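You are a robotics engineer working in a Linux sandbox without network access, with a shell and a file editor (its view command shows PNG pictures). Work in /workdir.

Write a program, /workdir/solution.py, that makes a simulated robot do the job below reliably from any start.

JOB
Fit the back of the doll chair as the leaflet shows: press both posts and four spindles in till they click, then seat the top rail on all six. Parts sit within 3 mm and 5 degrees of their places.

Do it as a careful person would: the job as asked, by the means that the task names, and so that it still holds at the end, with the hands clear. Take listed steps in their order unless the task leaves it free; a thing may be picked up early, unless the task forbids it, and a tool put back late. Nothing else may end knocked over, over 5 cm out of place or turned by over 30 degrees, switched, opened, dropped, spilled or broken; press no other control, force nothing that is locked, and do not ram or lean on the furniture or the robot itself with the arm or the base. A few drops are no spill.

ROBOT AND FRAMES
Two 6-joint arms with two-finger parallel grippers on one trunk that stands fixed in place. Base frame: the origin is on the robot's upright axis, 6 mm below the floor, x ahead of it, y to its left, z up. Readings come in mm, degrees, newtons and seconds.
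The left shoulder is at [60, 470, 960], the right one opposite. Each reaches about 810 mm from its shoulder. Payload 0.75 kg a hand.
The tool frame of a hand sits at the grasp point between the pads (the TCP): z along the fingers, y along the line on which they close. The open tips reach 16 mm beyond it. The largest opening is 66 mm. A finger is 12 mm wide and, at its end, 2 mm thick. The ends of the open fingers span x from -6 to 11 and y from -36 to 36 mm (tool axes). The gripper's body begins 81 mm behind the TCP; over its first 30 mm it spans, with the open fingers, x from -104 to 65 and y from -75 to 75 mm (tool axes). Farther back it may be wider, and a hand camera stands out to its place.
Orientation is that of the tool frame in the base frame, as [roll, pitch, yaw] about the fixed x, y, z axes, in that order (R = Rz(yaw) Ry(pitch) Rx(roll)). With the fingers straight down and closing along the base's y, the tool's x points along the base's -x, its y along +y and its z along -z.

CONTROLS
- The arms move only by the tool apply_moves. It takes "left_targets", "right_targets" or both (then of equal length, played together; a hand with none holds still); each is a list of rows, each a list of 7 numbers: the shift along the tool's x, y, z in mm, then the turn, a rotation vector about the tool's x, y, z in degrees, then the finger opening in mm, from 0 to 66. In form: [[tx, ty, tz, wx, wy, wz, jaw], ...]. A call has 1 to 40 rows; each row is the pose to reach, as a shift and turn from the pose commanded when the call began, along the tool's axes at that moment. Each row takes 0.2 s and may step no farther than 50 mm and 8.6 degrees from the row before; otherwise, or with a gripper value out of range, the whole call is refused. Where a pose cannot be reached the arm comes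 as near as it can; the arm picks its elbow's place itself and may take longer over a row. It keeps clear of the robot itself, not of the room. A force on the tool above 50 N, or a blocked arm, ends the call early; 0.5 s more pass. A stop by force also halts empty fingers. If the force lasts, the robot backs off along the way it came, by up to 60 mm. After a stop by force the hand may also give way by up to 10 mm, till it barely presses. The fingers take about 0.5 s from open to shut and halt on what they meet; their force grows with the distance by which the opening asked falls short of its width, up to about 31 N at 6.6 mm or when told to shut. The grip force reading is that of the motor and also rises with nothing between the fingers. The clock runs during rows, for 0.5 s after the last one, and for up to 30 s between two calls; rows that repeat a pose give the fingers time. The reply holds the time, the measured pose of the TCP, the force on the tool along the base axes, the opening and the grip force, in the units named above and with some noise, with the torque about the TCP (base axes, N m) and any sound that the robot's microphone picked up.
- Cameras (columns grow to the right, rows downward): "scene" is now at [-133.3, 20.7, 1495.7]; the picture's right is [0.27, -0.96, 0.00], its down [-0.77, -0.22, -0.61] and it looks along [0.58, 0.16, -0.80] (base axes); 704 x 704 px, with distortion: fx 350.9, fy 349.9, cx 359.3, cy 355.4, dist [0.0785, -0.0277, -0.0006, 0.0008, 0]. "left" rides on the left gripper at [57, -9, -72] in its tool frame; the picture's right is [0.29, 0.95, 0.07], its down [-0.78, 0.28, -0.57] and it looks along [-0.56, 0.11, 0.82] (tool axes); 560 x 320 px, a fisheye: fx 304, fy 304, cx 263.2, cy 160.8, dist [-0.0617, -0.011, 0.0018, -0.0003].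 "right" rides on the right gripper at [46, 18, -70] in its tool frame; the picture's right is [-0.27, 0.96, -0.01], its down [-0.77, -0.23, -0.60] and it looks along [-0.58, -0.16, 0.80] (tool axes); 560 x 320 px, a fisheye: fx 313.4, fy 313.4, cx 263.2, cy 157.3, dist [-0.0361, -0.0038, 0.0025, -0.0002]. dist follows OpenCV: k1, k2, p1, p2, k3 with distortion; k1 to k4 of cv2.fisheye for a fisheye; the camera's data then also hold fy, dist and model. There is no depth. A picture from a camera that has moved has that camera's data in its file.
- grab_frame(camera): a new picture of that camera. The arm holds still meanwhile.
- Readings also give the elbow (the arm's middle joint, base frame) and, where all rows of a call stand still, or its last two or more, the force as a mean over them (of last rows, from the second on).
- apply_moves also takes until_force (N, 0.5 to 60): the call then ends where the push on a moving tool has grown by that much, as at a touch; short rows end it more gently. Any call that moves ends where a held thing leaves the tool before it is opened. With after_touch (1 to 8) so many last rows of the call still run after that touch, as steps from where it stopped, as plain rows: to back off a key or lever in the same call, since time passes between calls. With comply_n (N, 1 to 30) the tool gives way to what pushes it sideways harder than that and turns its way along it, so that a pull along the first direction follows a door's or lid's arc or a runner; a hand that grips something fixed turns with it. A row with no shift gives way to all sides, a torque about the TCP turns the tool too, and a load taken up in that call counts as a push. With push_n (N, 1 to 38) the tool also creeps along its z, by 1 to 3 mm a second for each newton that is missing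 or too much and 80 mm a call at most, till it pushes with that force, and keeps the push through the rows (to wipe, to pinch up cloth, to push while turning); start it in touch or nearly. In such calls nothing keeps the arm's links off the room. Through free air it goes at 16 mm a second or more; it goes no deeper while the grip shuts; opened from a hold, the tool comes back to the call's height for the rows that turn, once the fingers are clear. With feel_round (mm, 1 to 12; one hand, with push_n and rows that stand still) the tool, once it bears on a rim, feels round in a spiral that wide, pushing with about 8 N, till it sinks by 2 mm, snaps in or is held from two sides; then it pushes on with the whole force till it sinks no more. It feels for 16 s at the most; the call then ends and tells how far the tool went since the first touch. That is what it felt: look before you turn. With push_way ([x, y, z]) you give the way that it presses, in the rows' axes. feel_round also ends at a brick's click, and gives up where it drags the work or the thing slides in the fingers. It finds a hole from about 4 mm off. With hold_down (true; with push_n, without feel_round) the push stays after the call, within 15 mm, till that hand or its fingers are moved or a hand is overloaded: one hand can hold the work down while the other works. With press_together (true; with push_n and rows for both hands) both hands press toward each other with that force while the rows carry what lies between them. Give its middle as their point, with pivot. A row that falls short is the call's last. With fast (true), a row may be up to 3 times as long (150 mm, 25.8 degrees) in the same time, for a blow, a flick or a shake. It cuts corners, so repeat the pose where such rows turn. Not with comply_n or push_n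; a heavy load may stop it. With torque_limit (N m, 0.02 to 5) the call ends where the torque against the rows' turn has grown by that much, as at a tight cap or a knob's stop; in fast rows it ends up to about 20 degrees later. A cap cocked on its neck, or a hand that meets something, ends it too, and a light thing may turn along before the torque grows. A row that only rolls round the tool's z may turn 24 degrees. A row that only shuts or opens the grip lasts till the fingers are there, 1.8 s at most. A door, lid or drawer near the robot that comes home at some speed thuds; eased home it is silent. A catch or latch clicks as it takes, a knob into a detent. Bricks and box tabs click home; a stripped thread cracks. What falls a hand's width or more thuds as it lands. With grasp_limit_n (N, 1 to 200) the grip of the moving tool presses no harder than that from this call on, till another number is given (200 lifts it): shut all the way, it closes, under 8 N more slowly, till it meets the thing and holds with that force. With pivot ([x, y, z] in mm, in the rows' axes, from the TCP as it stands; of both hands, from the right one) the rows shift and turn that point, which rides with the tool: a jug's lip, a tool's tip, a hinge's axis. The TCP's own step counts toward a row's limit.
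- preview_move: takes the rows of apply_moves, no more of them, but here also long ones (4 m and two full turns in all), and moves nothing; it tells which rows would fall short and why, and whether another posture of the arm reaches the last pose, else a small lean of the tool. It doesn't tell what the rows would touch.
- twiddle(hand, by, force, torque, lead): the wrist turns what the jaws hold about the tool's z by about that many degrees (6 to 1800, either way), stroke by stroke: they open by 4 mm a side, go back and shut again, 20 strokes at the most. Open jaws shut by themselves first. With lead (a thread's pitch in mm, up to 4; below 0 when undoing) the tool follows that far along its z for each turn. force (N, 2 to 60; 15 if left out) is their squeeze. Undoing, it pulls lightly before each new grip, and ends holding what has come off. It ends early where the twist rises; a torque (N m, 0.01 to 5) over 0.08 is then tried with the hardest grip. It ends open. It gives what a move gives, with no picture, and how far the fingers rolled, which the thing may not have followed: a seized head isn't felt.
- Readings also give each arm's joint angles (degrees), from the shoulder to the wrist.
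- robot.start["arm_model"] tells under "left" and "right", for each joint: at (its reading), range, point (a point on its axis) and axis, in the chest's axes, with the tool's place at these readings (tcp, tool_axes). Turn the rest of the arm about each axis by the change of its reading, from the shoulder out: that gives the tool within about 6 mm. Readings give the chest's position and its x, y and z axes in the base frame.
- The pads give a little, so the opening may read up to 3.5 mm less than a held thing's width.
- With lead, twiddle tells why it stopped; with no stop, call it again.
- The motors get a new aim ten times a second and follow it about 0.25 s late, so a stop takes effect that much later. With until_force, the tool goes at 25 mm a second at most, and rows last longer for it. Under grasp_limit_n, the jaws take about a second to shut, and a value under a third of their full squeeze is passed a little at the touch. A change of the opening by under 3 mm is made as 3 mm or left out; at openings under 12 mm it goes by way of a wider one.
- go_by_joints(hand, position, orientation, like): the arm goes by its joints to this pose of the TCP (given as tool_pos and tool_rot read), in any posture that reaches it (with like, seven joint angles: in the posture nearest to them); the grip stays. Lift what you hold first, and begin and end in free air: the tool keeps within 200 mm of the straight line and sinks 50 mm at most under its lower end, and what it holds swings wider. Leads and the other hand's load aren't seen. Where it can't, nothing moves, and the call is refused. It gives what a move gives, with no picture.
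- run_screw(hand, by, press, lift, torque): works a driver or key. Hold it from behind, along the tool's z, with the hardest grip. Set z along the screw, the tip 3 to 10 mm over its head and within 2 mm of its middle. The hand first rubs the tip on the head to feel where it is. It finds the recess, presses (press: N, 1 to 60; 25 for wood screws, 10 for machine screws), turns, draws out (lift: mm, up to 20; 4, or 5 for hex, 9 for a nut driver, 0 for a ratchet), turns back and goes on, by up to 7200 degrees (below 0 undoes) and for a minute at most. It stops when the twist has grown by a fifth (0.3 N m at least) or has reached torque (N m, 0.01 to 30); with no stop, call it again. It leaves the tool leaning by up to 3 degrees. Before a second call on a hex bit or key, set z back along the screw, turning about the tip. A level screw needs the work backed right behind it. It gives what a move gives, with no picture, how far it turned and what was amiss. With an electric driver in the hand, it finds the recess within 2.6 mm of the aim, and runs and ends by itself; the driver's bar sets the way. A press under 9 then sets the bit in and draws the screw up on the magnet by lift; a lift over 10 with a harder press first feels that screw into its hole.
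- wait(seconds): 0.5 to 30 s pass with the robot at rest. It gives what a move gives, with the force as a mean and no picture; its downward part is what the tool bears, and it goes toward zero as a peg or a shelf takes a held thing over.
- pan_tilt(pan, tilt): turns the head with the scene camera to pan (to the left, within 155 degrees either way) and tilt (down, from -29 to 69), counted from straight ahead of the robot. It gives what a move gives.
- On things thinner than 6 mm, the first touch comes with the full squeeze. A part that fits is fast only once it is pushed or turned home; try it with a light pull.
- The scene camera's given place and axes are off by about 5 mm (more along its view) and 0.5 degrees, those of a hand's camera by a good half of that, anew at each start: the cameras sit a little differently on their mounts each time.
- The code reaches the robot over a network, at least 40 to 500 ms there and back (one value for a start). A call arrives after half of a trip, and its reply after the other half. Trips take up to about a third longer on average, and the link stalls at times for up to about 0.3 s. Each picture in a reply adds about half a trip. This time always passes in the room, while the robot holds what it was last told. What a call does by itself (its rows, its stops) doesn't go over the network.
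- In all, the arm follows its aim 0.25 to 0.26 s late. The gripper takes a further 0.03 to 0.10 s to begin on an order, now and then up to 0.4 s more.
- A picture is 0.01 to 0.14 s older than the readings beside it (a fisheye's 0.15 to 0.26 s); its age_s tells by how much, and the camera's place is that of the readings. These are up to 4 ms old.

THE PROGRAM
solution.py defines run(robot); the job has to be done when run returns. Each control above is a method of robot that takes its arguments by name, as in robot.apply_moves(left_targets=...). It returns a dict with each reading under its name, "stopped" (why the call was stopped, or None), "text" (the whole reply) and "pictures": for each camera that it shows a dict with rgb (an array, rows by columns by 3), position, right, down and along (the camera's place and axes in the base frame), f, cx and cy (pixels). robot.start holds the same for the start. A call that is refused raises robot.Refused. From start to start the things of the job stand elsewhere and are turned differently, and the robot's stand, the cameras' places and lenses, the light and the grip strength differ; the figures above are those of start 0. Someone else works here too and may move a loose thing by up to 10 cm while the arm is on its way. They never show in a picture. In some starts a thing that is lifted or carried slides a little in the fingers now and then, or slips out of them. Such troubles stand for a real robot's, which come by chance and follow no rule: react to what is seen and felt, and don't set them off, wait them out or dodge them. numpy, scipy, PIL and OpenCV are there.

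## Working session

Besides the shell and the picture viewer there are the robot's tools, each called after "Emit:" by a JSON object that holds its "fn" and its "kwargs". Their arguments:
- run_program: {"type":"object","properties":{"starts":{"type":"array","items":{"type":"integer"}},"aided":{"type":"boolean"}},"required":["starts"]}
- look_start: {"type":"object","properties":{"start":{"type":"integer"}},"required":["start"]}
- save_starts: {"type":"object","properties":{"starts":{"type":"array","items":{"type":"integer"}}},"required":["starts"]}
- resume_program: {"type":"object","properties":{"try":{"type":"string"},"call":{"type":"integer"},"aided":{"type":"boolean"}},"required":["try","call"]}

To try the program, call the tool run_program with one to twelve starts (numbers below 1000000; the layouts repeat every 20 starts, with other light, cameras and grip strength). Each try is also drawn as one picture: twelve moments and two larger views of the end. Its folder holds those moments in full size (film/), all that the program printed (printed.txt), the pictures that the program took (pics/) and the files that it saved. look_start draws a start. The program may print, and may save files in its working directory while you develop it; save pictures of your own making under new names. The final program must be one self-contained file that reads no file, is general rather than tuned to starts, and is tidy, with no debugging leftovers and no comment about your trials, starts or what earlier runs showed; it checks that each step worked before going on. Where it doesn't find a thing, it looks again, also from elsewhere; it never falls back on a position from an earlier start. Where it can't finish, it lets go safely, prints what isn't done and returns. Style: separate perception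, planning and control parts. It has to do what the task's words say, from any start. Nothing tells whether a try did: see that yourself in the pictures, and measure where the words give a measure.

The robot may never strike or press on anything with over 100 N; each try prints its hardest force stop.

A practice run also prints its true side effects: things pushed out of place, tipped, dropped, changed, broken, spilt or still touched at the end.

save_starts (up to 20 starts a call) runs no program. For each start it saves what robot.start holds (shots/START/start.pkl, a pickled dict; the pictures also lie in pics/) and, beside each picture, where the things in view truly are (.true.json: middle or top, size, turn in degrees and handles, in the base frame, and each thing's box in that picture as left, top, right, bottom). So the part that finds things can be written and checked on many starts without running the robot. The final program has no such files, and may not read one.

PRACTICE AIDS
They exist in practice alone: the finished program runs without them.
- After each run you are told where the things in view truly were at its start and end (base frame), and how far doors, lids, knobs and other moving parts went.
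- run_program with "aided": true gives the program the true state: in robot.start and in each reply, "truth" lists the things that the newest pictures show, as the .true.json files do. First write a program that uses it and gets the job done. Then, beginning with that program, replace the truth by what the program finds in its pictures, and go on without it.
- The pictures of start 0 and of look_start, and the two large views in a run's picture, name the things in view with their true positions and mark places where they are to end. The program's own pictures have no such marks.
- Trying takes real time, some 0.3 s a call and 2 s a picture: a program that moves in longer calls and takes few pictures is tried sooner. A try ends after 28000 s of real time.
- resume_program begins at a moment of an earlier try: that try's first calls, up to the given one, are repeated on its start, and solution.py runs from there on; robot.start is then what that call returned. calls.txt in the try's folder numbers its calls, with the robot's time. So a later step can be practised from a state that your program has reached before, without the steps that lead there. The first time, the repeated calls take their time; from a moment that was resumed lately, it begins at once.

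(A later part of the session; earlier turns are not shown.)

View /workdir/runs/007_start0/film.png

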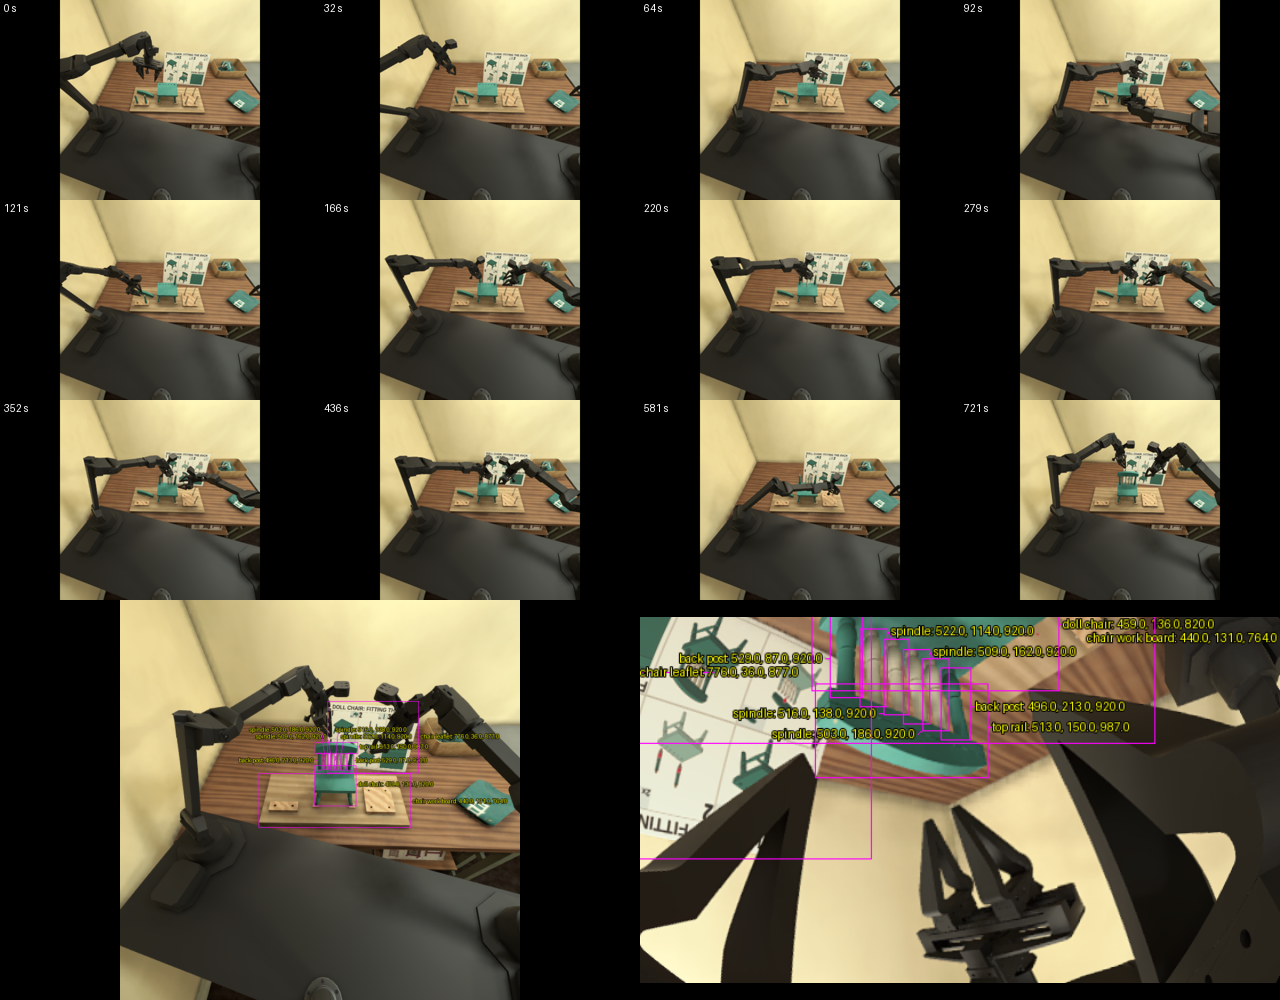

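```bash
cd /workdir && grep -v " kit " runs/007_start0/printed.txt | grep -v "> slide\|> travel\|> go_home\|= \.\." | cut -c1-190 | sed 's/^ *//' | sed -n 100,420p
```

```text
#70 l 3 t 175.7 F [-10.39, 6.07, 1.82] gap 15.0 z 942.1  
#71 l 3 t 177.1 F [6.59, -3.28, 11.78] gap 15.0 z 941.8  
#72 l 3 t 178.6 F [4.43, -1.19, 15.34] gap 15.0 z 940.8  ['heard: snap']
#73 l 3 t 180.1 F [-2.0, 1.81, -6.21] gap 15.0 z 941.2  
= True
> let_go Step(post 2,0,left,z56 y0 d56 c0.6) [53.7 64.8  0. ] [#73 t180]
#74 l 2 t 181.5 F [2.05, -0.01, -2.26] gap 19.2 z 941.3  
#75 l 11 t 184.7 F [13.0, -6.7, -0.8] gap 19.2 z 991.9  
#76 right post 2 .. err [-2.   3.3 -0.2] tilt 0.0/0 miss [[0.0, 0.0, 0.2]] lean [0. 0.] doubt 0.21 (0.0s)
> fit_part Step(spindle 1,4,left,z83 y0 d56 c19.0) [#76 t185]
> take Step(spindle 1,4,left,z83 y0 d56 c19.0) [#76 t185]
#77 r 27 t 193.4 F [8.1, 3.5, 4.2] gap 66.0 z 1112.3  
#78 l 2 t 195.0 F [11.06, -6.36, -1.06] gap 36.0 z 990.8  
#79 l 23 t 200.5 F [-8.0, 21.0, -3.3] gap 36.0 z 938.6  
#80 left spindle 1 .. err [-0.5  4.   1.1] tilt 0.5/0 (0.1s)
#81 l 11 t 204.8 F [-9.5, 19.2, 0.0] gap 36.0 z 881.1  
#82 left spindle 1 .. err [-0.4  3.9  1. ] tilt 0.5/0 (0.1s)
#83 l 5 t 207.8 F [-8.2, 14.5, 1.9] gap 36.0 z 875.8  
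> settle left [413.7 -39.  873.8] .. 1.0 4 [#83 t208]
#84 l 2 t 209.0 F [-10.1, 20.5, -0.3] gap 36.0 z 873.9  
#85 l 2 t 210.5 F [-6.99, 14.63, 0.52] gap 11.4 z 873.9  
#86 l 9 t 213.2 F [-1.4, 1.6, -7.6] gap 11.1 z 905.8  
#87 left spindle 1 .. err [-1.3  3.5  1.6] tilt 0.7/0 pinch [ 0.1  0.2 81.4] dip 55.8 (0.1s)
> bring Step(spindle 1,4,left,z83 y0 d56 c19.0) [#87 t213]
#88 l 21 t 219.6 F [12.0, -11.7, 2.2] gap 11.1 z 993.4  
#89 left spindle 1 .. err [-3.6  4.2  3.1] tilt 1.6/0 pinch [ 0.4  0.2 81. ] dip 54.9 miss [[-46.9, -6.9, 29.6]] lean [ 1.2 -1.2] doubt 0.91 (0.1s)
#90 l 15 t 224.7 F [-13.5, 10.9, -3.4] gap 11.1 z 985.2  
#91 left spindle 1 .. err [-3.7  4.5  3.5] tilt 0.4/1 pinch [ 0.7  0.1 80.8] dip 54.9 miss [[0.6, -0.0, 21.1]] lean [ 0.1 -0.4] doubt 0.86 (0.1s)
> watch right spindle 1 [[  0.    0.  -12.6]] .. [#91 t225]
#92 r 25 t 232.2 F [-6.9, -7.5, 3.8] gap 66.0 z 930.2  
#93 right spindle 1 .. err [-2.3  1.4  0.9] tilt 3.1/1 pinch [-1.2  0.8 83.5] dip 55.8 miss [[-0.3, -6.5, 18.5]] lean [1.6 2.6] doubt 2.48 (0.1s)
> watch right spindle 1 [[  0.    0.  -12.6]] .. [#93 t232]
#94 r 27 t 240.1 F [-1.7, -15.5, 1.2] gap 66.0 z 949.7  
#95 right spindle 1 .. err [-5.6  2.9  0.9] tilt 5.5/1 pinch [-0.9  0.7 83.6] dip 50.7 miss [[-7.0, -0.8, 18.6]] lean [ 5.5 -0.6] doubt 4.72 (0.1s)
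> watch right spindle 1 [[  0.    0.  -12.6]] .. [#95 t240]
#96 r 27 t 248.4 F [2.5, 1.3, 3.8] gap 66.0 z 955.6  
#97 right spindle 1 .. err [-1.4  1.6  1.3] tilt 2.2/1 pinch [-1.4  1.  83.2] dip 56.4 miss [[1.9, -6.0, 18.8]] lean [0.4 2.2] doubt 2.52 (0.2s)
= [ 53.7 -37.2   0. ]
> enter Step(spindle 1,4,left,z83 y0 d56 c19.0) [ 53.7 -37.2   0. ] [#97 t248]
#98 l 5 t 251.1 F [-12.1, 11.7, -3.6] gap 11.1 z 982.3  
> settle left [517.6 119.2 978.8] [[54.2 -4.2 87.4]] 0.5 [#98 t251]
#99 right spindle 1 .. err [-1.5  1.4  0.6] tilt 0.1/2 pinch [-1.3  1.  83.2] dip 56.4 miss [[0.4, 0.6, 16.1]] lean [-0.1  0.1] doubt 1.50 (0.1s)
#100 l 7 t 254.1 F [1.5, -1.4, 11.5] gap 11.1 z 979.7  
#101 right spindle 1 .. err [-2.1  1.6  1.5] tilt 1.3/3 pinch [-1.3  1.  82.7] dip 53.8 miss [[0.3, -0.5, 13.9]] lean [ 0.9 -1. ] doubt 1.36 (0.1s)
#102 l 3 t 256.4 F [0.7, 1.3, -8.5] gap 11.1 z 983.3  
#103 left spindle 1 .. err [-4.6  4.5  3.3] tilt 4.7/3 pinch [ 0.4  0.3 80.4] dip 51.4 miss [[-1.9, 6.6, 19.9]] lean [ 1.3 -4.5] doubt 1.48 (0.1s)
> watch right spindle 1 [[  0.    0.  -12.6]] .. [#103 t256]
#104 r 7 t 260.3 F [-15.2, -12.8, -2.3] gap 66.0 z 958.1  
#105 right spindle 1 .. err [-2.   2.2  0.5] tilt 2.2/3 pinch [-1.8  1.1 83.2] dip 53.4 miss [[0.5, 1.3, 16.9]] lean [ 0.9 -2. ] doubt 1.38 (0.1s)
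#106 l 9 t 263.8 F [12.9, -11.9, 0.6] gap 11.1 z 981.0  
> settle left [517.  119.7 978.7] [[58.1 -2.9 84.8]] 0.5 [#106 t264]
#107 l 2 t 265.1 F [14.5, -11.7, 1.4] gap 11.1 z 980.4  
#108 l 2 t 266.4 F [6.1, -6.9, -3.0] gap 11.1 z 982.2  
#109 l 2 t 267.7 F [-8.2, 6.4, -4.1] gap 11.1 z 983.5  
#110 l 2 t 269.1 F [1.6, -2.6, 5.1] gap 11.1 z 981.5  
#111 l 2 t 270.4 F [-10.7, 10.7, -3.0] gap 11.1 z 981.0  
#112 l 2 t 271.6 F [-3.7, 2.0, -3.5] gap 11.1 z 981.3  
#113 right spindle 1 .. err [-2.   2.1  0.5] tilt 0.1/2 pinch [-1.7  1.1 83.1] dip 53.4 miss [[-0.6, -0.5, 15.0]] lean [0.1 0.1] doubt 1.07 (0.1s)
#114 l 7 t 274.8 F [2.4, -3.6, 6.4] gap 11.1 z 969.7  
#115 right spindle 1 .. err [-1.9  2.3  0.6] tilt 0.7/1 pinch [-1.9  1.1 83.4] dip 52.5 miss [[-1.3, -1.0, 3.0]] lean [ 0.7 -0.2] doubt 1.18 (0.1s)
> press left [516.8 119.7 963.6] 25 [#115 t275]
#116 l 3 t 277.2 F [11.33, -9.48, 4.8] gap 11.1 z 968.6  
#117 l 3 t 278.7 F [9.05, -9.45, 7.23] gap 11.1 z 968.3  
#118 l 3 t 280.1 F [2.89, -5.01, 14.37] gap 11.1 z 967.4  ['heard: snap']
#119 l 3 t 281.6 F [-5.21, 2.5, 0.59] gap 11.1 z 967.5  
= True
> let_go Step(spindle 1,4,left,z83 y0 d56 c19.0) [ 53.7 -37.2   0. ] [#119 t282]
#120 l 2 t 283.1 F [-2.3, 1.06, -1.49] gap 15.3 z 967.5  
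#121 l 11 t 286.2 F [7.6, -5.4, -3.4] gap 15.3 z 1009.6  
#122 right spindle 1 .. err [-1.8  3.7 -0.3] tilt 0.0/0 miss [[-0.1, 0.1, 0.2]] lean [-0.  0.] doubt 0.21 (0.1s)
> fit_part Step(spindle 3,3,left,z83 y0 d56 c15.9) [#122 t286]
> take Step(spindle 3,3,left,z83 y0 d56 c15.9) [#122 t286]
#123 r 27 t 294.6 F [7.0, 2.5, 2.0] gap 66.0 z 1107.9  
#124 l 2 t 296.1 F [10.94, -9.53, 0.18] gap 36.3 z 1009.8  
#125 l 19 t 300.8 F [-12.6, 18.7, -3.1] gap 36.3 z 940.2  
#126 left spindle 3 .. err [-1.1  3.2  0.8] tilt 0.2/0 (0.1s)
#127 l 11 t 305.0 F [-7.1, 8.9, 1.7] gap 36.3 z 883.7  
#128 left spindle 3 .. err [-1.3  3.3  0.9] tilt 0.2/0 (0.1s)
#129 l 7 t 308.3 F [-14.0, 17.8, 0.3] gap 36.3 z 877.0  
> settle left [506.2 -14.3 873.8] .. 1.0 4 [#129 t308]
#130 l 2 t 309.8 F [-14.82, 20.07, 0.12] gap 11.1 z 876.9  
#131 l 9 t 312.4 F [-1.2, 1.7, -7.7] gap 11.1 z 910.2  
#132 left spindle 3 .. err [-2.6  4.   1.3] tilt 0.5/0 pinch [ 1.  -0.3 83. ] dip 55.7 (0.1s)
> bring Step(spindle 3,3,left,z83 y0 d56 c15.9) [#132 t312]
#133 l 21 t 318.7 F [13.4, -9.9, 0.6] gap 11.1 z 999.9  
#134 left spindle 3 .. err [-4.7  5.3  4.9] tilt 1.9/0 pinch [ 2.  -0.9 80. ] dip 54.4 miss [[-37.2, 2.1, 36.2]] lean [ 1.2 -1.4] doubt 1.37 (0.1s)
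#135 l 15 t 323.8 F [-11.7, 8.2, -2.1] gap 11.1 z 982.0  
#136 left spindle 3 .. err [-4.5  5.6  4.2] tilt 0.2/1 pinch [ 1.9 -0.8 80.2] dip 54.3 miss [[0.5, -0.1, 17.5]] lean [-0.  -0.2] doubt 1.02 (0.1s)
> watch right spindle 3 [[  0.    0.  -12.6]] .. [#136 t324]
#137 r 27 t 331.8 F [-9.2, -9.1, 3.1] gap 66.0 z 922.9  
#138 right spindle 3 .. err [-3.   1.6  0.6] tilt 3.4/1 pinch [-0.2  0.5 83.8] dip 56.3 miss [[-0.4, -7.8, 14.0]] lean [1.3 3.1] doubt 2.84 (0.1s)
> watch right spindle 3 [[  0.    0.  -12.6]] .. [#138 t332]
#139 r 23 t 339.4 F [-3.8, -18.3, 1.4] gap 66.0 z 938.0  
#140 right spindle 3 .. err [-6.2  3.2  1.8] tilt 5.0/1 pinch [ 0.3  0.5 82.8] dip 51.6 miss [[-6.9, -2.3, 15.3]] lean [5. 0.] doubt 3.71 (0.1s)
> watch right spindle 3 [[  0.    0.  -12.6]] .. [#140 t339]
#141 r 28 t 348.2 F [1.8, 1.0, 4.4] gap 66.0 z 920.2  
#142 right spindle 3 .. err [-2.3  1.1  1.1] tilt 3.7/1 pinch [-0.4  0.7 83.5] dip 57.2 miss [[1.2, -8.9, 14.4]] lean [0.5 3.6] doubt 3.66 (0.1s)
= [ 53.7 -12.4   0. ]
> enter Step(spindle 3,3,left,z83 y0 d56 c15.9) [ 53.7 -12.4   0. ] [#142 t348]
#143 l 9 t 352.2 F [-12.8, 9.2, -3.4] gap 11.1 z 981.6  
> settle left [512.1 143.1 979.3] [[54.1 -6.1 87.7]] 0.5 [#143 t352]
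#144 l 2 t 353.5 F [-13.1, 9.3, -3.2] gap 11.1 z 982.0  
#145 l 2 t 354.9 F [9.8, -8.7, -2.3] gap 11.1 z 983.1  
#146 l 2 t 356.1 F [11.5, -7.2, 2.2] gap 11.1 z 984.2  
#147 l 2 t 357.4 F [-13.3, 9.8, -2.9] gap 11.1 z 984.0  
#148 l 2 t 358.7 F [-13.6, 8.9, -3.5] gap 11.1 z 982.2  
#149 l 2 t 360.0 F [3.1, -1.9, -0.5] gap 11.1 z 985.1  
#150 l 2 t 361.3 F [15.9, -9.7, 1.7] gap 11.1 z 983.0  
#151 right spindle 3 .. err [-2.1  1.1  1.2] tilt 0.9/4 pinch [-0.3  0.7 83.7] dip 56.8 miss [[0.6, 1.2, 15.4]] lean [-0.3 -0.8] doubt 2.31 (0.0s)
> settle left [512.1 143.1 979.4] [[54.8 -4.9 87.5]] 0.5 [#151 t361]
#152 l 2 t 363.8 F [14.7, -11.2, 1.5] gap 11.1 z 982.9  
#153 l 2 t 365.1 F [8.7, -6.9, -0.5] gap 11.1 z 981.3  
#154 l 2 t 366.4 F [-12.8, 10.0, -3.4] gap 11.1 z 983.1  
#155 l 2 t 367.8 F [-7.7, 4.7, 0.3] gap 11.1 z 982.6  
#156 l 2 t 369.0 F [8.2, -4.8, -1.8] gap 11.1 z 982.1  
#157 right spindle 3 .. err [-2.3  1.3  1.2] tilt 0.4/3 pinch [-0.4  0.7 83.7] dip 56.7 miss [[0.3, 1.0, 14.4]] lean [-0.1 -0.4] doubt 1.89 (0.0s)
> settle left [512.1 143.1 979.5] [[55.  -4.5 87.5]] 0.5 [#157 t369]
#158 l 2 t 371.4 F [14.7, -10.7, 1.5] gap 11.1 z 981.2  
#159 l 2 t 372.7 F [-9.0, 6.3, -4.5] gap 11.1 z 981.2  
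#160 l 2 t 374.0 F [-12.0, 9.0, -2.7] gap 11.1 z 982.7  
#161 l 2 t 375.3 F [-10.1, 7.7, -0.6] gap 11.1 z 983.6  
#162 right spindle 3 .. err [-2.7  1.7  0.7] tilt 0.1/2 pinch [-0.4  0.7 83.7] dip 56.7 miss [[0.6, -0.1, 15.9]] lean [ 0.1 -0. ] doubt 1.64 (0.0s)
#163 l 7 t 378.8 F [8.4, -5.5, 15.4] gap 11.1 z 980.9  
#164 right spindle 3 .. err [-2.5  1.4  0.7] tilt 2.0/4 pinch [-0.7  0.7 83.9] dip 53.0 miss [[0.7, -1.5, 13.0]] lean [ 1.5 -1.4] doubt 1.88 (0.1s)
#165 l 3 t 381.6 F [-0.2, 0.6, -8.2] gap 11.1 z 986.9  
#166 left spindle 3 .. err [-4.4  4.9  4.8] tilt 6.1/4 pinch [ 0.7 -0.2 80. ] dip 49.2 miss [[-0.5, 6.9, 23.4]] lean [ 1.7 -5.9] doubt 1.87 (0.1s)
> watch right spindle 3 [[  0.    0.  -12.6]] .. [#166 t382]
#167 r 19 t 388.0 F [-1.1, -1.2, 1.6] gap 66.0 z 1002.1  
#168 right spindle 3 .. err [-2.2  2.3  2.1] tilt 3.8/4 pinch [-1.2  1.  82.6] dip 51.3 miss [[1.3, 1.5, 20.3]] lean [ 1.4 -3.6] doubt 1.33 (0.1s)
#169 l 13 t 392.7 F [14.5, -10.3, 1.0] gap 11.1 z 981.3  
> settle left [510.9 144.1 978.3] [[61.  -2.8 82. ]] 0.5 [#169 t393]
#170 l 2 t 394.0 F [-1.5, 0.8, -7.8] gap 11.1 z 982.0  
#171 l 2 t 395.2 F [-8.9, 5.2, -6.2] gap 11.1 z 983.3  
#172 l 2 t 396.5 F [-0.5, 0.2, 2.1] gap 11.1 z 983.4  
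#173 l 2 t 397.9 F [-2.8, 2.3, 2.8] gap 11.1 z 981.2  
#174 right spindle 3 .. err [-2.3  1.8  1.7] tilt 0.2/1 pinch [-1.1  1.  83. ] dip 51.5 miss [[0.1, -0.1, 13.7]] lean [-0.   0.2] doubt 0.98 (0.1s)
#175 l 5 t 400.9 F [0.6, -2.2, 12.1] gap 11.1 z 981.2  
#176 right spindle 3 .. err [-2.2  1.8  1.5] tilt 1.3/2 pinch [-1.4  1.2 83.2] dip 48.9 miss [[0.1, -0.1, 13.5]] lean [ 0.8 -1. ] doubt 0.98 (0.1s)
#177 l 3 t 403.6 F [-0.7, 0.5, -8.1] gap 11.1 z 984.6  
#178 left spindle 3 .. err [-4.4  4.9  2.8] tilt 3.6/2 pinch [ 0.2  0.1 80.9] dip 46.6 miss [[-1.7, 5.8, 18.9]] lean [ 1.3 -3.3] doubt 2.30 (0.1s)
> watch right spindle 3 [[  0.    0.  -12.6]] .. [#178 t404]
#179 r 5 t 407.3 F [14.4, 16.1, 4.7] gap 66.0 z 1001.0  
#180 right spindle 3 .. err [-2.4  2.3  0.7] tilt 1.6/2 pinch [-1.6  1.2 83.1] dip 48.5 miss [[-0.4, 0.5, 16.6]] lean [ 1.2 -1.1] doubt 1.19 (0.1s)
#181 l 7 t 410.8 F [13.3, -10.3, 0.5] gap 11.1 z 984.8  
> settle left [511.2 144.8 978.8] [[64.6 -3.  79.6]] 0.5 [#181 t411]
#182 l 2 t 412.1 F [9.1, -7.2, -0.4] gap 11.1 z 983.6  
#183 l 2 t 413.4 F [10.9, -6.4, -2.1] gap 11.1 z 982.0  
#184 right spindle 3 .. err [-1.7  2.4  0.9] tilt 0.4/2 pinch [-1.6  1.2 83.1] dip 48.4 miss [[1.0, 0.7, 13.9]] lean [-0.2 -0.3] doubt 0.88 (0.1s)
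#185 l 7 t 416.9 F [-0.3, 0.1, 11.4] gap 11.1 z 981.0  
#186 right spindle 3 .. err [-2.2  2.5  1.5] tilt 1.8/2 pinch [-1.9  1.5 82.6] dip 45.4 miss [[1.2, 0.9, 13.4]] lean [ 0.8 -1.6] doubt 0.99 (0.1s)
#187 l 3 t 419.6 F [-0.7, -1.2, -9.1] gap 11.1 z 983.9  
#188 left spindle 3 .. err [-3.2  3.6  1.7] tilt 4.2/2 pinch [-1.8  0.8 81.9] dip 43.2 miss [[0.5, 6.5, 16.8]] lean [ 1.4 -3.9] doubt 2.03 (0.1s)
> watch right spindle 3 [[  0.    0.  -12.6]] .. [#188 t420]
#189 r 3 t 422.9 F [-15.2, -16.6, -6.0] gap 66.0 z 1001.6  
#190 right spindle 3 .. err [-2.5  3.   1. ] tilt 2.2/2 pinch [-2.2  1.1 82.6] dip 45.0 miss [[0.7, 2.4, 15.9]] lean [ 1.4 -1.7] doubt 1.10 (0.1s)
#191 l 17 t 428.5 F [10.3, -7.8, -2.3] gap 11.1 z 984.3  
> settle left [508.3 144.4 978.3] [[68.3 -2.8 75.8]] 0.5 [#191 t428]
#192 l 2 t 429.7 F [11.9, -10.3, -0.3] gap 11.1 z 984.1  
#193 l 2 t 431.0 F [12.4, -8.8, -0.6] gap 11.1 z 981.3  
#194 l 2 t 432.3 F [-4.5, 3.4, -5.1] gap 11.1 z 982.9  
#195 right spindle 3 .. err [-2.1  2.7  0.9] tilt 0.2/2 pinch [-2.2  1.2 82.6] dip 45.1 miss [[-0.5, -0.0, 15.8]] lean [-0.1  0.1] doubt 0.92 (0.1s)
#196 l 7 t 435.8 F [0.6, -1.9, 12.1] gap 11.1 z 980.3  
#197 right spindle 3 .. err [-2.   2.5  1.5] tilt 0.9/2 pinch [-2.1  1.2 82.3] dip 42.7 miss [[-0.7, -0.7, 13.4]] lean [ 0.7 -0.6] doubt 1.02 (0.1s)
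#198 l 3 t 438.5 F [2.0, -0.3, -7.0] gap 11.1 z 983.7  
#199 left spindle 3 .. err [-3.4  4.2  2.1] tilt 3.3/2 pinch [-1.8  1.  81.6] dip 40.7 miss [[-0.0, 5.5, 17.0]] lean [ 0.8 -3.2] doubt 1.94 (0.1s)
> watch right spindle 3 [[  0.    0.  -12.6]] .. [#199 t438]
#200 r 5 t 442.3 F [16.4, 19.9, 4.5] gap 66.0 z 995.4  
#201 right spindle 3 .. err [-1.7  3.8 -0.7] tilt 2.5/2 pinch [-2.3  1.2 84.4] dip 42.6 miss [[3.4, 3.8, 14.2]] lean [-1.1 -2.3] doubt 1.05 (0.1s)
#202 l 7 t 445.8 F [11.7, -9.6, -0.6] gap 11.1 z 983.8  
> settle left [508.6 145.9 980. ] [[72.5  1.  74.2]] 0.5 [#202 t446]
#203 l 2 t 447.0 F [-1.3, -0.8, -7.6] gap 11.1 z 983.8  
#204 l 2 t 448.2 F [3.9, -2.6, -4.6] gap 11.1 z 985.1  
#205 l 2 t 449.5 F [-3.6, 4.1, 0.3] gap 11.1 z 985.1  
#206 l 2 t 450.8 F [-5.7, 3.6, 1.5] gap 11.1 z 984.6  
#207 right spindle 3 .. err [-1.8  3.4 -0.5] tilt 0.0/0 pinch [-2.4  1.2 84.4] dip 42.5 miss [[-0.1, 0.6, 15.3]] lean [-0.  0.] doubt 0.77 (0.1s)
#208 l 7 t 454.3 F [1.5, -2.7, 5.7] gap 11.1 z 971.2  
#209 right spindle 3 .. err [-2.1  3.2 -0.7] tilt 0.3/0 pinch [-2.1  1.1 84.3] dip 42.9 miss [[-0.3, 0.2, 2.1]] lean [-0.2  0.3] doubt 0.95 (0.1s)
> press left [509.  144.9 964.7] 25 [#209 t454]
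#210 l 3 t 457.0 F [-8.68, 7.62, 5.22] gap 11.1 z 967.8  ['heard: snap']
#211 l 3 t 458.5 F [4.45, -4.8, 3.25] gap 11.1 z 968.0  
= True
> let_go Step(spindle 3,3,left,z83 y0 d56 c15.9) [ 53.7 -12.4   0. ] [#211 t458]
#212 l 2 t 459.9 F [6.83, -6.45, 2.16] gap 15.0 z 968.0  
#213 l 13 t 463.5 F [11.2, -7.8, -0.8] gap 15.0 z 1005.9  
#214 right spindle 3 .. err [-1.3  3.7  0.2] tilt 0.1/0 miss [[-0.0, -0.0, 0.1]] lean [ 0.1 -0.1] doubt 0.21 (0.1s)
> fit_part Step(spindle 2,2,left,z72 y0 d38 c12.0) [#214 t464]
> take Step(spindle 2,2,left,z72 y0 d38 c12.0) [#214 t464]
#215 r 27 t 471.8 F [7.9, 3.8, 4.6] gap 66.0 z 1110.4  
#216 l 2 t 473.5 F [8.56, -5.85, -3.46] gap 36.0 z 1004.6  
#217 l 21 t 478.6 F [-6.0, 17.5, 0.6] gap 36.0 z 914.9  
#218 left spindle 2 .. err [-0.9  4.8  1.8] tilt 0.1/0 (0.1s)
#219 l 13 t 483.1 F [-8.4, 17.7, 1.9] gap 36.0 z 869.5  
#220 left spindle 2 .. err [-1.   4.9  1.8] tilt 0.1/0 (0.2s)
#221 l 7 t 486.4 F [-5.5, 9.5, 3.7] gap 36.0 z 864.8  
> settle left [ 431.7 -110.5  862.8] .. 1.0 4 [#221 t486]
#222 l 2 t 487.9 F [-8.16, 18.33, 2.63] gap 11.7 z 864.9  
#223 l 9 t 490.6 F [2.1, -4.9, -6.5] gap 11.7 z 897.0  
#224 left spindle 2 .. err [-1.9  4.9  3.3] tilt 1.9/1 pinch [ 0.3  0.3 71.1] dip 36.4 (0.2s)
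> bring Step(spindle 2,2,left,z72 y0 d38 c12.0) [#224 t491]
#225 l 23 t 497.1 F [7.5, -11.4, -3.0] gap 11.4 z 980.1  
#226 left spindle 2 .. err [-4.3  2.8  3.4] tilt 2.0/1 pinch [-0.4  0.7 72.8] dip 34.9 miss [[-61.1, -12.1, 30.3]] lean [1.9 0.6] doubt 2.49 (0.1s)
#227 l 11 t 501.4 F [-9.8, 8.9, -0.3] gap 11.4 z 969.2  
#228 left spindle 2 .. err [-5.   3.   3.2] tilt 0.2/3 pinch [-0.4  0.7 72.8] dip 35.1 miss [[-0.5, -0.7, 19.1]] lean [-0.2 -0.1] doubt 1.93 (0.1s)
> watch right spindle 2 [[  0.    0.  -12.6]] .. [#228 t501]
#229 r 29 t 510.0 F [-9.7, -8.8, 3.1] gap 66.0 z 928.2  
#230 right spindle 2 .. err [-2.3  2.5  1.1] tilt 2.4/3 pinch [-1.8  1.8 75.1] dip 37.1 miss [[3.8, -3.6, 17.1]] lean [-1.8  1.6] doubt 3.21 (0.1s)
> watch right spindle 2 [[  0.    0.  -12.6]] .. [#230 t510]
#231 r 29 t 519.2 F [0.3, 1.5, 4.3] gap 66.0 z 943.8  
#232 right spindle 2 .. err [-2.1  3.1  0.8] tilt 2.4/3 pinch [-1.7  1.8 75.4] dip 37.4 miss [[4.8, -1.6, 16.7]] lean [-2.4  0.3] doubt 0.45 (0.1s)
> watch right spindle 2 [[  0.    0.  -12.6]] .. [#232 t519]
#233 r 17 t 525.4 F [0.0, -15.7, 1.0] gap 66.0 z 953.4  
#234 right spindle 2 .. err [-2.2  3.   1. ] tilt 2.4/3 pinch [-1.7  1.8 75.3] dip 37.4 miss [[4.8, -1.5, 16.8]] lean [-2.4  0.2] doubt 0.34 (0.0s)
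= [53.7 12.4  0. ]
> enter Step(spindle 2,2,left,z72 y0 d38 c12.0) [53.7 12.4  0. ] [#234 t525]
#235 l 7 t 528.9 F [0.4, -1.4, -5.6] gap 11.4 z 967.4  
> settle left [501.1 165.8 970.7] [[71. -0. 62.]] 0.5 [#235 t529]
#236 l 2 t 530.3 F [-6.6, 5.2, -1.9] gap 11.4 z 968.0  
#237 right spindle 2 .. err [-1.6  3.1  1.1] tilt 0.1/0 pinch [-1.6  1.8 75.3] dip 37.4 miss [[0.3, 0.3, 14.9]] lean [-0.   0.1] doubt 0.61 (0.0s)
#238 l 7 t 533.6 F [0.4, -1.3, 12.3] gap 11.4 z 965.3  
#239 right spindle 2 .. err [-1.8  3.3  0.8] tilt 0.6/0 pinch [-1.5  1.7 75.3] dip 36.5 miss [[2.5, -0.7, 12.5]] lean [-0.6 -0.2] doubt 2.63 (0.1s)
#240 l 3 t 536.4 F [0.1, 0.8, -8.6] gap 11.4 z 967.6  
#241 left spindle 2 .. err [-2.8  3.6  2.1] tilt 1.6/0 pinch [-1.5  1.7 74.2] dip 34.6 miss [[-1.6, 0.5, 15.9]] lean [ 1.5 -0.6] doubt 1.98 (0.1s)
> watch right spindle 2 [[  0.    0.  -12.6]] .. [#241 t536]
#242 r 30 t 545.9 F [-12.8, -9.5, 1.4] gap 66.0 z 923.3  
#243 right spindle 2 .. err [-1.9  3.6  1.9] tilt 0.5/0 pinch [-1.8  1.9 74.6] dip 35.8 miss [[0.7, 0.2, 15.6]] lean [ 0.3 -0.5] doubt 0.31 (0.1s)
#244 l 5 t 549.1 F [7.9, -10.9, -2.6] gap 11.4 z 967.2  
> settle left [500.7 165.8 969.9] [[71.8  0.9 59.7]] 0.5 [#244 t549]
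#245 right spindle 2 .. err [-1.9  3.6  1.3] tilt 0.1/0 pinch [-1.9  1.9 74.7] dip 35.9 miss [[0.0, 0.1, 15.0]] lean [ 0.  -0.1] doubt 0.34 (0.1s)
#246 l 7 t 552.7 F [1.5, -2.9, 6.3] gap 11.4 z 954.9  
#247 right spindle 2 .. err [-2.   3.   0.5] tilt 2.0/2 pinch [-2.1  2.1 75.2] dip 33.8 miss [[-1.0, 0.4, 2.2]] lean [ 2.  -0.2] doubt 1.01 (0.0s)
> press left [500.1 165.8 955.3] 25 [#247 t553]
#248 l 3 t 555.4 F [-0.13, 0.25, 9.61] gap 11.4 z 952.4  ['heard: snap']
#249 l 3 t 557.0 F [-2.44, 3.06, 1.15] gap 11.4 z 952.5  
= True
> let_go Step(spindle 2,2,left,z72 y0 d38 c12.0) [53.7 12.4  0. ] [#249 t557]
#250 l 2 t 558.4 F [-1.78, 2.91, -1.19] gap 15.6 z 952.5  
#251 l 11 t 561.5 F [9.6, -9.1, -3.1] gap 15.6 z 983.1  
#252 right spindle 2 .. err [-2.2  3.4  0.6] tilt 0.0/0 miss [[-0.1, 0.0, 0.3]] lean [-0. -0.] doubt 0.21 (0.0s)
> fit_part Step(spindle 4,1,left,z83 y0 d38 c8.2) [#252 t562]
> take Step(spindle 4,1,left,z83 y0 d38 c8.2) [#252 t562]
#253 r 29 t 569.7 F [6.8, 4.8, 2.0] gap 66.0 z 1109.8  
#254 l 2 t 571.6 F [7.71, -7.4, -4.09] gap 35.4 z 982.8  
#255 l 19 t 576.3 F [-10.7, 16.2, 0.3] gap 35.4 z 928.2  
#256 left spindle 4 .. err [-1.8  3.7  2.1] tilt 0.2/0 (0.1s)
#257 l 13 t 580.6 F [-13.9, 21.1, 2.0] gap 35.4 z 884.4  
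#258 left spindle 4 .. err [-1.9  3.8  2.1] tilt 0.2/0 (0.1s)
#259 l 7 t 583.6 F [-14.2, 20.2, 2.6] gap 35.4 z 878.9  
> settle left [523.2 -86.3 874.2] .. 1.0 4 [#259 t584]
#260 l 2 t 584.9 F [-13.0, 20.2, 3.0] gap 35.4 z 877.9  
#261 l 2 t 586.5 F [-8.06, 13.47, 2.29] gap 11.1 z 878.3  
#262 l 7 t 588.8 F [2.7, -0.9, -6.9] gap 11.1 z 908.3  
#263 left spindle 4 .. err [-2.7  5.1  3.6] tilt 0.5/1 pinch [ 1.1 -0.6 81.3] dip 37.9 (0.1s)
> bring Step(spindle 4,1,left,z83 y0 d38 c8.2) [#263 t589]
#264 l 23 t 595.2 F [9.6, -11.7, -1.9] gap 11.1 z 988.8  
#265 left spindle 4 .. err [-5.3  1.5  5.2] tilt 1.2/0 pinch [ 1.  -0.5 81.8] dip 36.9 miss [[-62.5, -0.8, 30.8]] lean [1.1 0.2] doubt 3.91 (0.1s)
#266 l 11 t 599.1 F [-9.7, 9.9, 0.1] gap 11.1 z 978.1  
#267 left spindle 4 .. err [-4.2  1.8  3.2] tilt 1.0/1 pinch [ 0.7 -0.2 82.9] dip 37.9 miss [[1.4, -1.0, 17.9]] lean [-1.   0.1] doubt 4.85 (0.1s)
> watch right spindle 4 [[  0.    0.  -12.6]] .. [#267 t599]
#268 r 27 t 607.2 F [-12.0, -11.4, 1.6] gap 66.0 z 931.6  
#269 right spindle 4 .. err [-2.7  2.1  0.5] tilt 2.3/1 pinch [ 0.3  0.3 85.5] dip 39.2 miss [[4.5, -0.6, 15.2]] lean [-2.3 -0.1] doubt 4.44 (0.1s)
> watch right spindle 4 [[  0.    0.  -12.6]] .. [#269 t607]
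#270 r 32 t 617.4 F [-0.7, -13.6, 1.1] gap 66.0 z 954.2  
#271 right spindle 4 .. err [-3.7  2.3  0.9] tilt 2.2/1 pinch [-0.   0.2 85.2] dip 39.1 miss [[4.5, -0.6, 15.6]] lean [-2.2  0. ] doubt 0.43 (0.0s)
= [53.7 37.2  0. ]
> enter Step(spindle 4,1,left,z83 y0 d38 c8.2) [53.7 37.2  0. ] [#271 t617]
#272 l 5 t 620.4 F [-1.4, -0.7, -7.1] gap 11.1 z 977.7  
> settle left [497.5 188.5 980.8] [[78.5  0.1 68.4]] 0.5 [#272 t620]
#273 l 2 t 621.7 F [11.4, -11.9, -0.6] gap 11.1 z 978.5  
#274 l 2 t 623.0 F [10.1, -10.3, -1.4] gap 11.1 z 979.1  
#275 l 2 t 624.3 F [-2.7, 3.5, 2.2] gap 11.1 z 978.9  
#276 right spindle 4 .. err [-3.2  2.7  0.5] tilt 0.4/1 pinch [-0.1  0.1 85.1] dip 39.0 miss [[0.1, 0.1, 16.1]] lean [-0.1  0.4] doubt 0.70 (0.1s)
#277 l 7 t 627.7 F [1.2, -2.2, 5.8] gap 11.1 z 964.5  
#278 right spindle 4 .. err [-3.   2.8  0.8] tilt 0.2/1 pinch [-0.1  0.1 85.5] dip 38.9 miss [[0.0, -0.4, 1.4]] lean [-0.1 -0.1] doubt 2.94 (0.1s)
> press left [497.4 188.4 965.9] 25 [#278 t628]
#279 l 3 t 630.3 F [2.17, -6.2, 9.37] gap 11.1 z 963.0  ['heard: snap']
#280 l 3 t 631.7 F [1.24, -0.63, 0.08] gap 11.1 z 963.1  
= True
> let_go Step(spindle 4,1,left,z83 y0 d38 c8.2) [53.7 37.2  0. ] [#280 t632]
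#281 l 2 t 633.2 F [1.92, -0.51, -1.48] gap 15.9 z 963.1  
#282 l 9 t 635.9 F [10.2, -10.9, -1.9] gap 15.9 z 998.9  
#283 right spindle 4 .. err [-2.1  3.3  0.3] tilt 0.1/0 miss [[-0.0, -0.0, -0.0]] lean [0.  0.1] doubt 0.21 (0.0s)
> fit_part Step(top rail,None,left,z27 y0 d66 c2.2) [#283 t636]
> take Step(top rail,None,left,z27 y0 d66 c2.2) [#283 t636]
#284 r 33 t 644.9 F [5.8, 3.9, 2.7] gap 66.0 z 1108.5  
#285 l 2 t 646.4 F [10.15, -11.74, -1.57] gap 45.9 z 998.5  
#286 l 29 t 653.3 F [2.6, -0.5, 6.2] gap 45.9 z 866.7  
#287 left top rail .. err [-3.5  2.9  0.7] tilt 0.0/0 (0.1s)
#288 l 11 t 657.2 F [4.5, 0.7, 4.8] gap 45.9 z 806.7  
#289 left top rail .. err [-3.5  2.6  0.7] tilt 0.0/0 (0.2s)
#290 l 5 t 659.8 F [-9.7, 2.2, 4.1] gap 45.9 z 800.9  
> settle left [427.5 342.  800.6] .. 1.0 4 [#290 t660]
#291 l 2 t 661.2 F [3.0, -0.4, 2.7] gap 45.9 z 801.1  
#292 l 2 t 662.4 F [1.8, 2.0, 4.7] gap 45.9 z 800.2  
#293 l 2 t 663.9 F [-1.13, 0.58, 4.41] gap 18.0 z 800.0  
#294 l 11 t 666.9 F [-0.2, -0.2, -9.3] gap 18.0 z 840.4  
#295 left top rail .. err [-2.7  2.1  0.9] tilt 0.6/0 pinch [-0.1 -1.2 26.4] dip 66.6 (0.2s)
> bring Step(top rail,None,left,z27 y0 d66 c2.2) [#295 t667]
#296 l 21 t 673.0 F [-15.9, 8.7, -5.8] gap 18.0 z 1039.2  
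#297 left top rail .. err [-2.4  2.9  0.1] tilt 0.1/1 pinch [-0.1 -0.5 31.3] dip 67.0 miss [[-0.5, 17.2, 31.7], [0.3, 17.2, 31.8]] lean [ 0.1 -0.1] doubt 3.78 (0.2s)
#298 l 7 t 676.2 F [-16.4, 9.6, -6.3] gap 18.0 z 1027.2  
#299 left top rail .. err [-2.   3.2  0. ] tilt 0.1/1 pinch [-0.1 -0.2 31.3] dip 67.1 miss [[-0.7, 1.1, 19.6], [-0.9, 1.1, 19.7]] lean [ 0.  -0.1] doubt 3.34 (0.2s)
> watch right top rail [[  0.   64.8   0. ]
[  0.  -64.8   0. ]] .. [#299 t676]
#300 r 25 t 683.6 F [-8.1, -11.4, -0.5] gap 66.0 z 1017.8  
#301 right top rail .. err [-2.1  2.3  1.1] tilt 1.0/1 pinch [-0.2 -1.5 31. ] dip 66.2 miss [[-0.3, -0.7, 19.5], [-1.2, -0.7, 21.7]] lean [-0.3 -0.9] doubt 0.50 (0.2s)
> watch right top rail [[  0.   64.8   0. ]
[  0.  -64.8   0. ]] .. [#301 t684]
#302 r 13 t 689.0 F [-13.0, -15.8, -10.4] gap 66.0 z 1095.2  
#303 right top rail .. err [-1.8  2.6  1.2] tilt 1.0/1 pinch [-0.1 -1.3 31. ] dip 66.2 miss [[-0.0, -0.5, 19.6], [-1.0, -0.5, 21.7]] lean [-0.2 -0.9] doubt 0.42 (0.0s)
= [53.7  0.  92. ]
> enter Step(top rail,None,left,z27 y0 d66 c2.2) [53.7  0.  92. ] [#303 t689]
#304 l 7 t 692.7 F [21.7, -12.2, 3.9] gap 18.0 z 1021.9  
> settle left [ 510.3  155.1 1019.6] [[-45.6  -0.4  61.6]
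[ 73.2   0.3   9.2]] 0.5 [#304 t693]
#305 l 2 t 694.0 F [15.2, -7.7, 2.4] gap 18.0 z 1022.0  
#306 l 2 t 695.3 F [21.2, -10.4, 3.9] gap 18.0 z 1022.0  
#307 l 2 t 696.5 F [20.8, -10.8, 4.7] gap 18.0 z 1022.2  
#308 l 2 t 697.8 F [-5.6, 4.1, -7.5] gap 18.0 z 1022.2  
#309 right top rail .. err [-1.9  2.3  1.7] tilt 0.2/0 pinch [-0.1 -1.2 30.9] dip 66.1 miss [[-0.3, -0.1, 15.0], [-0.7, -0.1, 15.4]] lean [ 0.  -0.2] doubt 0.45 (0.0s)
#310 l 9 t 701.5 F [12.9, -7.3, 7.9] gap 18.0 z 1009.2  
#311 right top rail .. err [-2.1  2.8  0.9] tilt 0.3/0 pinch [-0.1 -0.7 30.8] dip 66.1 miss [[0.2, 0.1, 2.4], [0.3, 0.1, 2.2]] lean [0.3 0.1] doubt 0.68 (0.1s)
```

```bash
cd /workdir && grep -v " kit " runs/007_start2/printed.txt | grep -v "> slide\|> travel\|> go_home\|= \.\." | cut -c1-190 | sed 's/^ *//' | sed -n 1,90p
```

```text
#0 left {'left fingers'} ..  (0.1s)
#0 right {'right fingers'} ..  (0.1s)
> work [#0 t0]
> survey [#0 t0]
#1 l 0 t 1.7 F [8.1, -4.1, 7.7] gap 66.0 z 1104.0  
#2 r 0 t 3.7 F [7.8, 4.9, 6.3] gap 66.0 z 1104.0  
> find_kit [#3 t4]
= True
> find_rail top rail [#3 t4]
= True
#4 r 23 t 14.8 F [-9.1, -16.9, -8.2] gap 66.0 z 1030.6  
#5 right {'right fingers'} ..  (0.1s)
#6 r 23 t 21.1 F [8.7, 5.2, 5.8] gap 66.0 z 1111.8  
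#7 l 17 t 25.1 F [-5.9, 8.7, -3.1] gap 66.0 z 1005.8  
#8 left {'left fingers'} ..  (0.0s)
#9 l 17 t 30.1 F [7.2, -4.4, 2.8] gap 66.0 z 1110.0  
> fit_part Step(post 1,5,left,z56 y0 d56 c2.2) [#9 t30]
> take Step(post 1,5,left,z56 y0 d56 c2.2) [#9 t30]
#10 l 2 t 31.5 F [7.06, -2.52, 3.64] gap 38.1 z 1111.0  
#11 l 19 t 35.9 F [-0.2, 2.1, 6.4] gap 38.1 z 901.1  
#12 left post 1 .. err [-0.3 -3.5  0.2] tilt 0.2/0 (0.1s)
#13 l 15 t 40.3 F [-0.8, 1.4, 5.7] gap 38.1 z 847.6  
#14 left post 1 .. err [ 0.1 -3.8  1. ] tilt 2.7/0 (0.2s)
#15 l 9 t 43.3 F [-8.3, 2.2, 2.7] gap 38.1 z 841.6  
> settle left [292.1 360.  845.2] .. 1.0 4 [#15 t43]
#16 l 2 t 44.3 F [9.6, 1.5, -6.1] gap 38.1 z 842.2  
#17 l 2 t 45.5 F [8.37, -0.79, -2.86] gap 15.6 z 842.3  
#18 l 15 t 49.0 F [0.7, -2.0, -8.9] gap 15.6 z 879.6  
#19 left post 1 .. err [ 0.  -3.3  1.6] tilt 2.6/0 pinch [-0.1 -1.4 56.3] dip 56.0 (0.1s)
> bring Step(post 1,5,left,z56 y0 d56 c2.2) [#19 t49]
#20 l 25 t 55.0 F [-5.7, 11.2, -3.0] gap 15.4 z 973.5  
#21 left post 1 .. err [-0.  -1.2  1.3] tilt 0.1/3 pinch [ 0.1 -1.9 58.2] dip 56.2 miss [[-52.2, 2.1, 31.6]] lean [0.1 0.1] doubt 0.69 (0.1s)
#22 l 17 t 59.4 F [-10.9, 15.2, -3.2] gap 15.4 z 962.6  
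#23 left post 1 .. err [ 0.6 -2.5  1.1] tilt 0.1/3 pinch [ 0.1 -1.8 58.3] dip 56.1 miss [[-3.4, 0.7, 21.2]] lean [ 0.1 -0. ] doubt 0.61 (0.1s)
> watch right post 1 [[  0.    0.  -12.6]] .. [#23 t59]
#24 r 23 t 66.1 F [-11.1, -7.9, 0.5] gap 66.0 z 955.3  
#25 right post 1 .. err [ 0.6 -3.8  0.7] tilt 3.3/3 pinch [-0.  -1.4 59.7] dip 58.9 miss [[-1.1, -3.2, 19.8]] lean [-1.3  3. ] doubt 1.88 (0.1s)
> watch right post 1 [[  0.    0.  -12.6]] .. [#25 t66]
#26 r 30 t 76.3 F [-0.9, -15.1, -2.2] gap 66.0 z 962.6  
#27 right post 1 .. err [ 0.7 -3.1  0.2] tilt 2.1/3 pinch [ 0.3 -1.5 60.2] dip 58.3 miss [[-0.2, -0.5, 19.0]] lean [-2.   0.6] doubt 0.36 (0.1s)
= [ 53.7 -64.8   0. ]
> enter Step(post 1,5,left,z56 y0 d56 c2.2) [ 53.7 -64.8   0. ] [#27 t76]
#28 l 7 t 79.3 F [-9.6, 11.0, -1.1] gap 15.4 z 958.7  
> settle left [474.4  42.1 958.1] [[43.4 -0.4 69.8]] 0.5 [#28 t79]
#29 l 2 t 80.3 F [6.2, -8.3, 3.5] gap 15.4 z 957.8  
#30 l 2 t 81.3 F [9.4, -10.9, 1.6] gap 15.4 z 956.8  
#31 l 2 t 82.2 F [4.4, -4.7, -1.8] gap 15.4 z 961.2  
#32 l 2 t 83.2 F [8.5, -11.3, 1.2] gap 15.4 z 959.7  
#33 l 2 t 84.2 F [9.0, -12.1, 1.4] gap 15.4 z 958.1  
#34 right post 1 .. err [ 1.  -3.1  0.2] tilt 0.1/1 pinch [ 0.3 -1.5 60.2] dip 58.3 miss [[-0.0, -0.2, 15.0]] lean [ 0. -0.] doubt 0.52 (0.1s)
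#35 l 7 t 86.9 F [2.0, -3.4, 5.1] gap 15.4 z 944.6  
#36 right post 1 .. err [ 0.8 -2.7 -0.3] tilt 0.3/1 pinch [ 0.3 -1.4 60.1] dip 57.9 miss [[-0.4, 0.4, 2.0]] lean [ 0.2 -0.2] doubt 1.43 (0.1s)
> press left [474.2  42.1 942.4] 25 [#36 t87]
#37 l 3 t 88.9 F [6.58, -9.68, 8.38] gap 15.4 z 944.1  
#38 l 3 t 90.0 F [0.75, -1.25, 12.09] gap 15.4 z 944.1  
#39 l 3 t 91.2 F [-8.89, 11.83, 11.79] gap 15.4 z 944.1  
#40 l 3 t 92.4 F [2.74, -2.44, 16.87] gap 15.4 z 944.0  
#41 l 3 t 93.5 F [6.99, -9.08, 22.04] gap 15.4 z 944.0  
#42 l 3 t 94.7 F [-7.18, 8.19, 21.11] gap 15.4 z 943.1  ['heard: snap']
#43 l 4 t 96.1 F [6.27, -8.14, 6.0] gap 15.4 z 943.0  
= True
> let_go Step(post 1,5,left,z56 y0 d56 c2.2) [ 53.7 -64.8   0. ] [#43 t96]
#44 l 2 t 97.2 F [1.59, -1.96, 0.99] gap 20.5 z 942.5  
#45 l 11 t 100.0 F [11.4, -13.2, -0.4] gap 20.5 z 982.3  
#46 right post 1 .. err [ 0.3 -3.   0.1] tilt 0.0/0 miss [[0.0, 0.0, 0.2]] lean [0. 0.] doubt 0.21 (0.0s)
> fit_part Step(post 2,0,left,z56 y0 d56 c0.6) [#46 t100]
> take Step(post 2,0,left,z56 y0 d56 c0.6) [#46 t100]
#47 r 27 t 106.9 F [9.3, 5.5, 6.4] gap 66.0 z 1108.4  
#48 l 2 t 108.0 F [9.99, -12.15, -0.32] gap 38.5 z 981.8  
#49 l 23 t 113.3 F [2.2, 2.2, 6.2] gap 38.5 z 899.9  
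#50 left post 2 .. err [ 1.2 -3.2  1.2] tilt 0.2/0 (0.1s)
#51 l 13 t 117.1 F [2.7, 0.4, 4.4] gap 38.5 z 847.7  
#52 left post 2 .. err [ 1.4 -3.1  1.3] tilt 0.1/0 (0.1s)
#53 l 7 t 119.6 F [2.3, 0.3, 5.6] gap 38.5 z 842.5  
> settle left [301.4 282.5 845.5] .. 1.0 4 [#53 t120]
#54 l 2 t 120.8 F [2.24, 1.25, 6.37] gap 15.6 z 842.2  
#55 l 13 t 123.9 F [-0.5, -0.9, -9.4] gap 15.6 z 880.3  
#56 left post 2 .. err [ 0.7 -2.8  2. ] tilt 2.0/0 pinch [ 0.   0.  56.2] dip 54.0 (0.1s)
> bring Step(post 2,0,left,z56 y0 d56 c0.6) [#56 t124]
#57 l 25 t 129.9 F [1.2, -1.8, 5.4] gap 15.6 z 973.0  
#58 left post 2 .. err [ 0.6 -3.3  1.5] tilt 0.7/2 pinch [ 0.1  0.1 56. ] dip 53.7 miss [[-54.5, 20.8, 32.2]] lean [ 0.3 -0.7] doubt 0.68 (0.1s)
#59 l 13 t 133.4 F [-10.5, 7.4, -0.9] gap 15.6 z 960.4  
#60 left post 2 .. err [ 0.1 -3.2  1.4] tilt 0.4/2 pinch [ 0.1  0.1 55.9] dip 53.6 miss [[-2.0, 0.1, 20.5]] lean [ 0.4 -0.1] doubt 0.54 (0.1s)
> watch right post 2 [[  0.    0.  -12.6]] .. [#60 t133]
#61 r 23 t 139.4 F [-10.6, -11.9, 0.8] gap 66.0 z 960.8  
#62 right post 2 .. err [ 0.6 -3.3  0.4] tilt 2.6/2 pinch [ 0. -0. 57.] dip 55.7 miss [[-0.6, -2.8, 19.6]] lean [-0.8  2.5] doubt 1.93 (0.1s)
> watch right post 2 [[  0.    0.  -12.6]] .. [#62 t139]
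#63 r 24 t 146.1 F [-3.0, -22.3, -2.9] gap 66.0 z 964.4  
#64 right post 2 .. err [ 0.7 -2.9 -0. ] tilt 1.9/2 pinch [ 0.  -0.1 57.5] dip 55.9 miss [[0.8, -0.1, 19.1]] lean [-1.9  0.2] doubt 0.49 (0.1s)
> watch right post 2 [[  0.    0.  -12.6]] .. [#64 t146]
```

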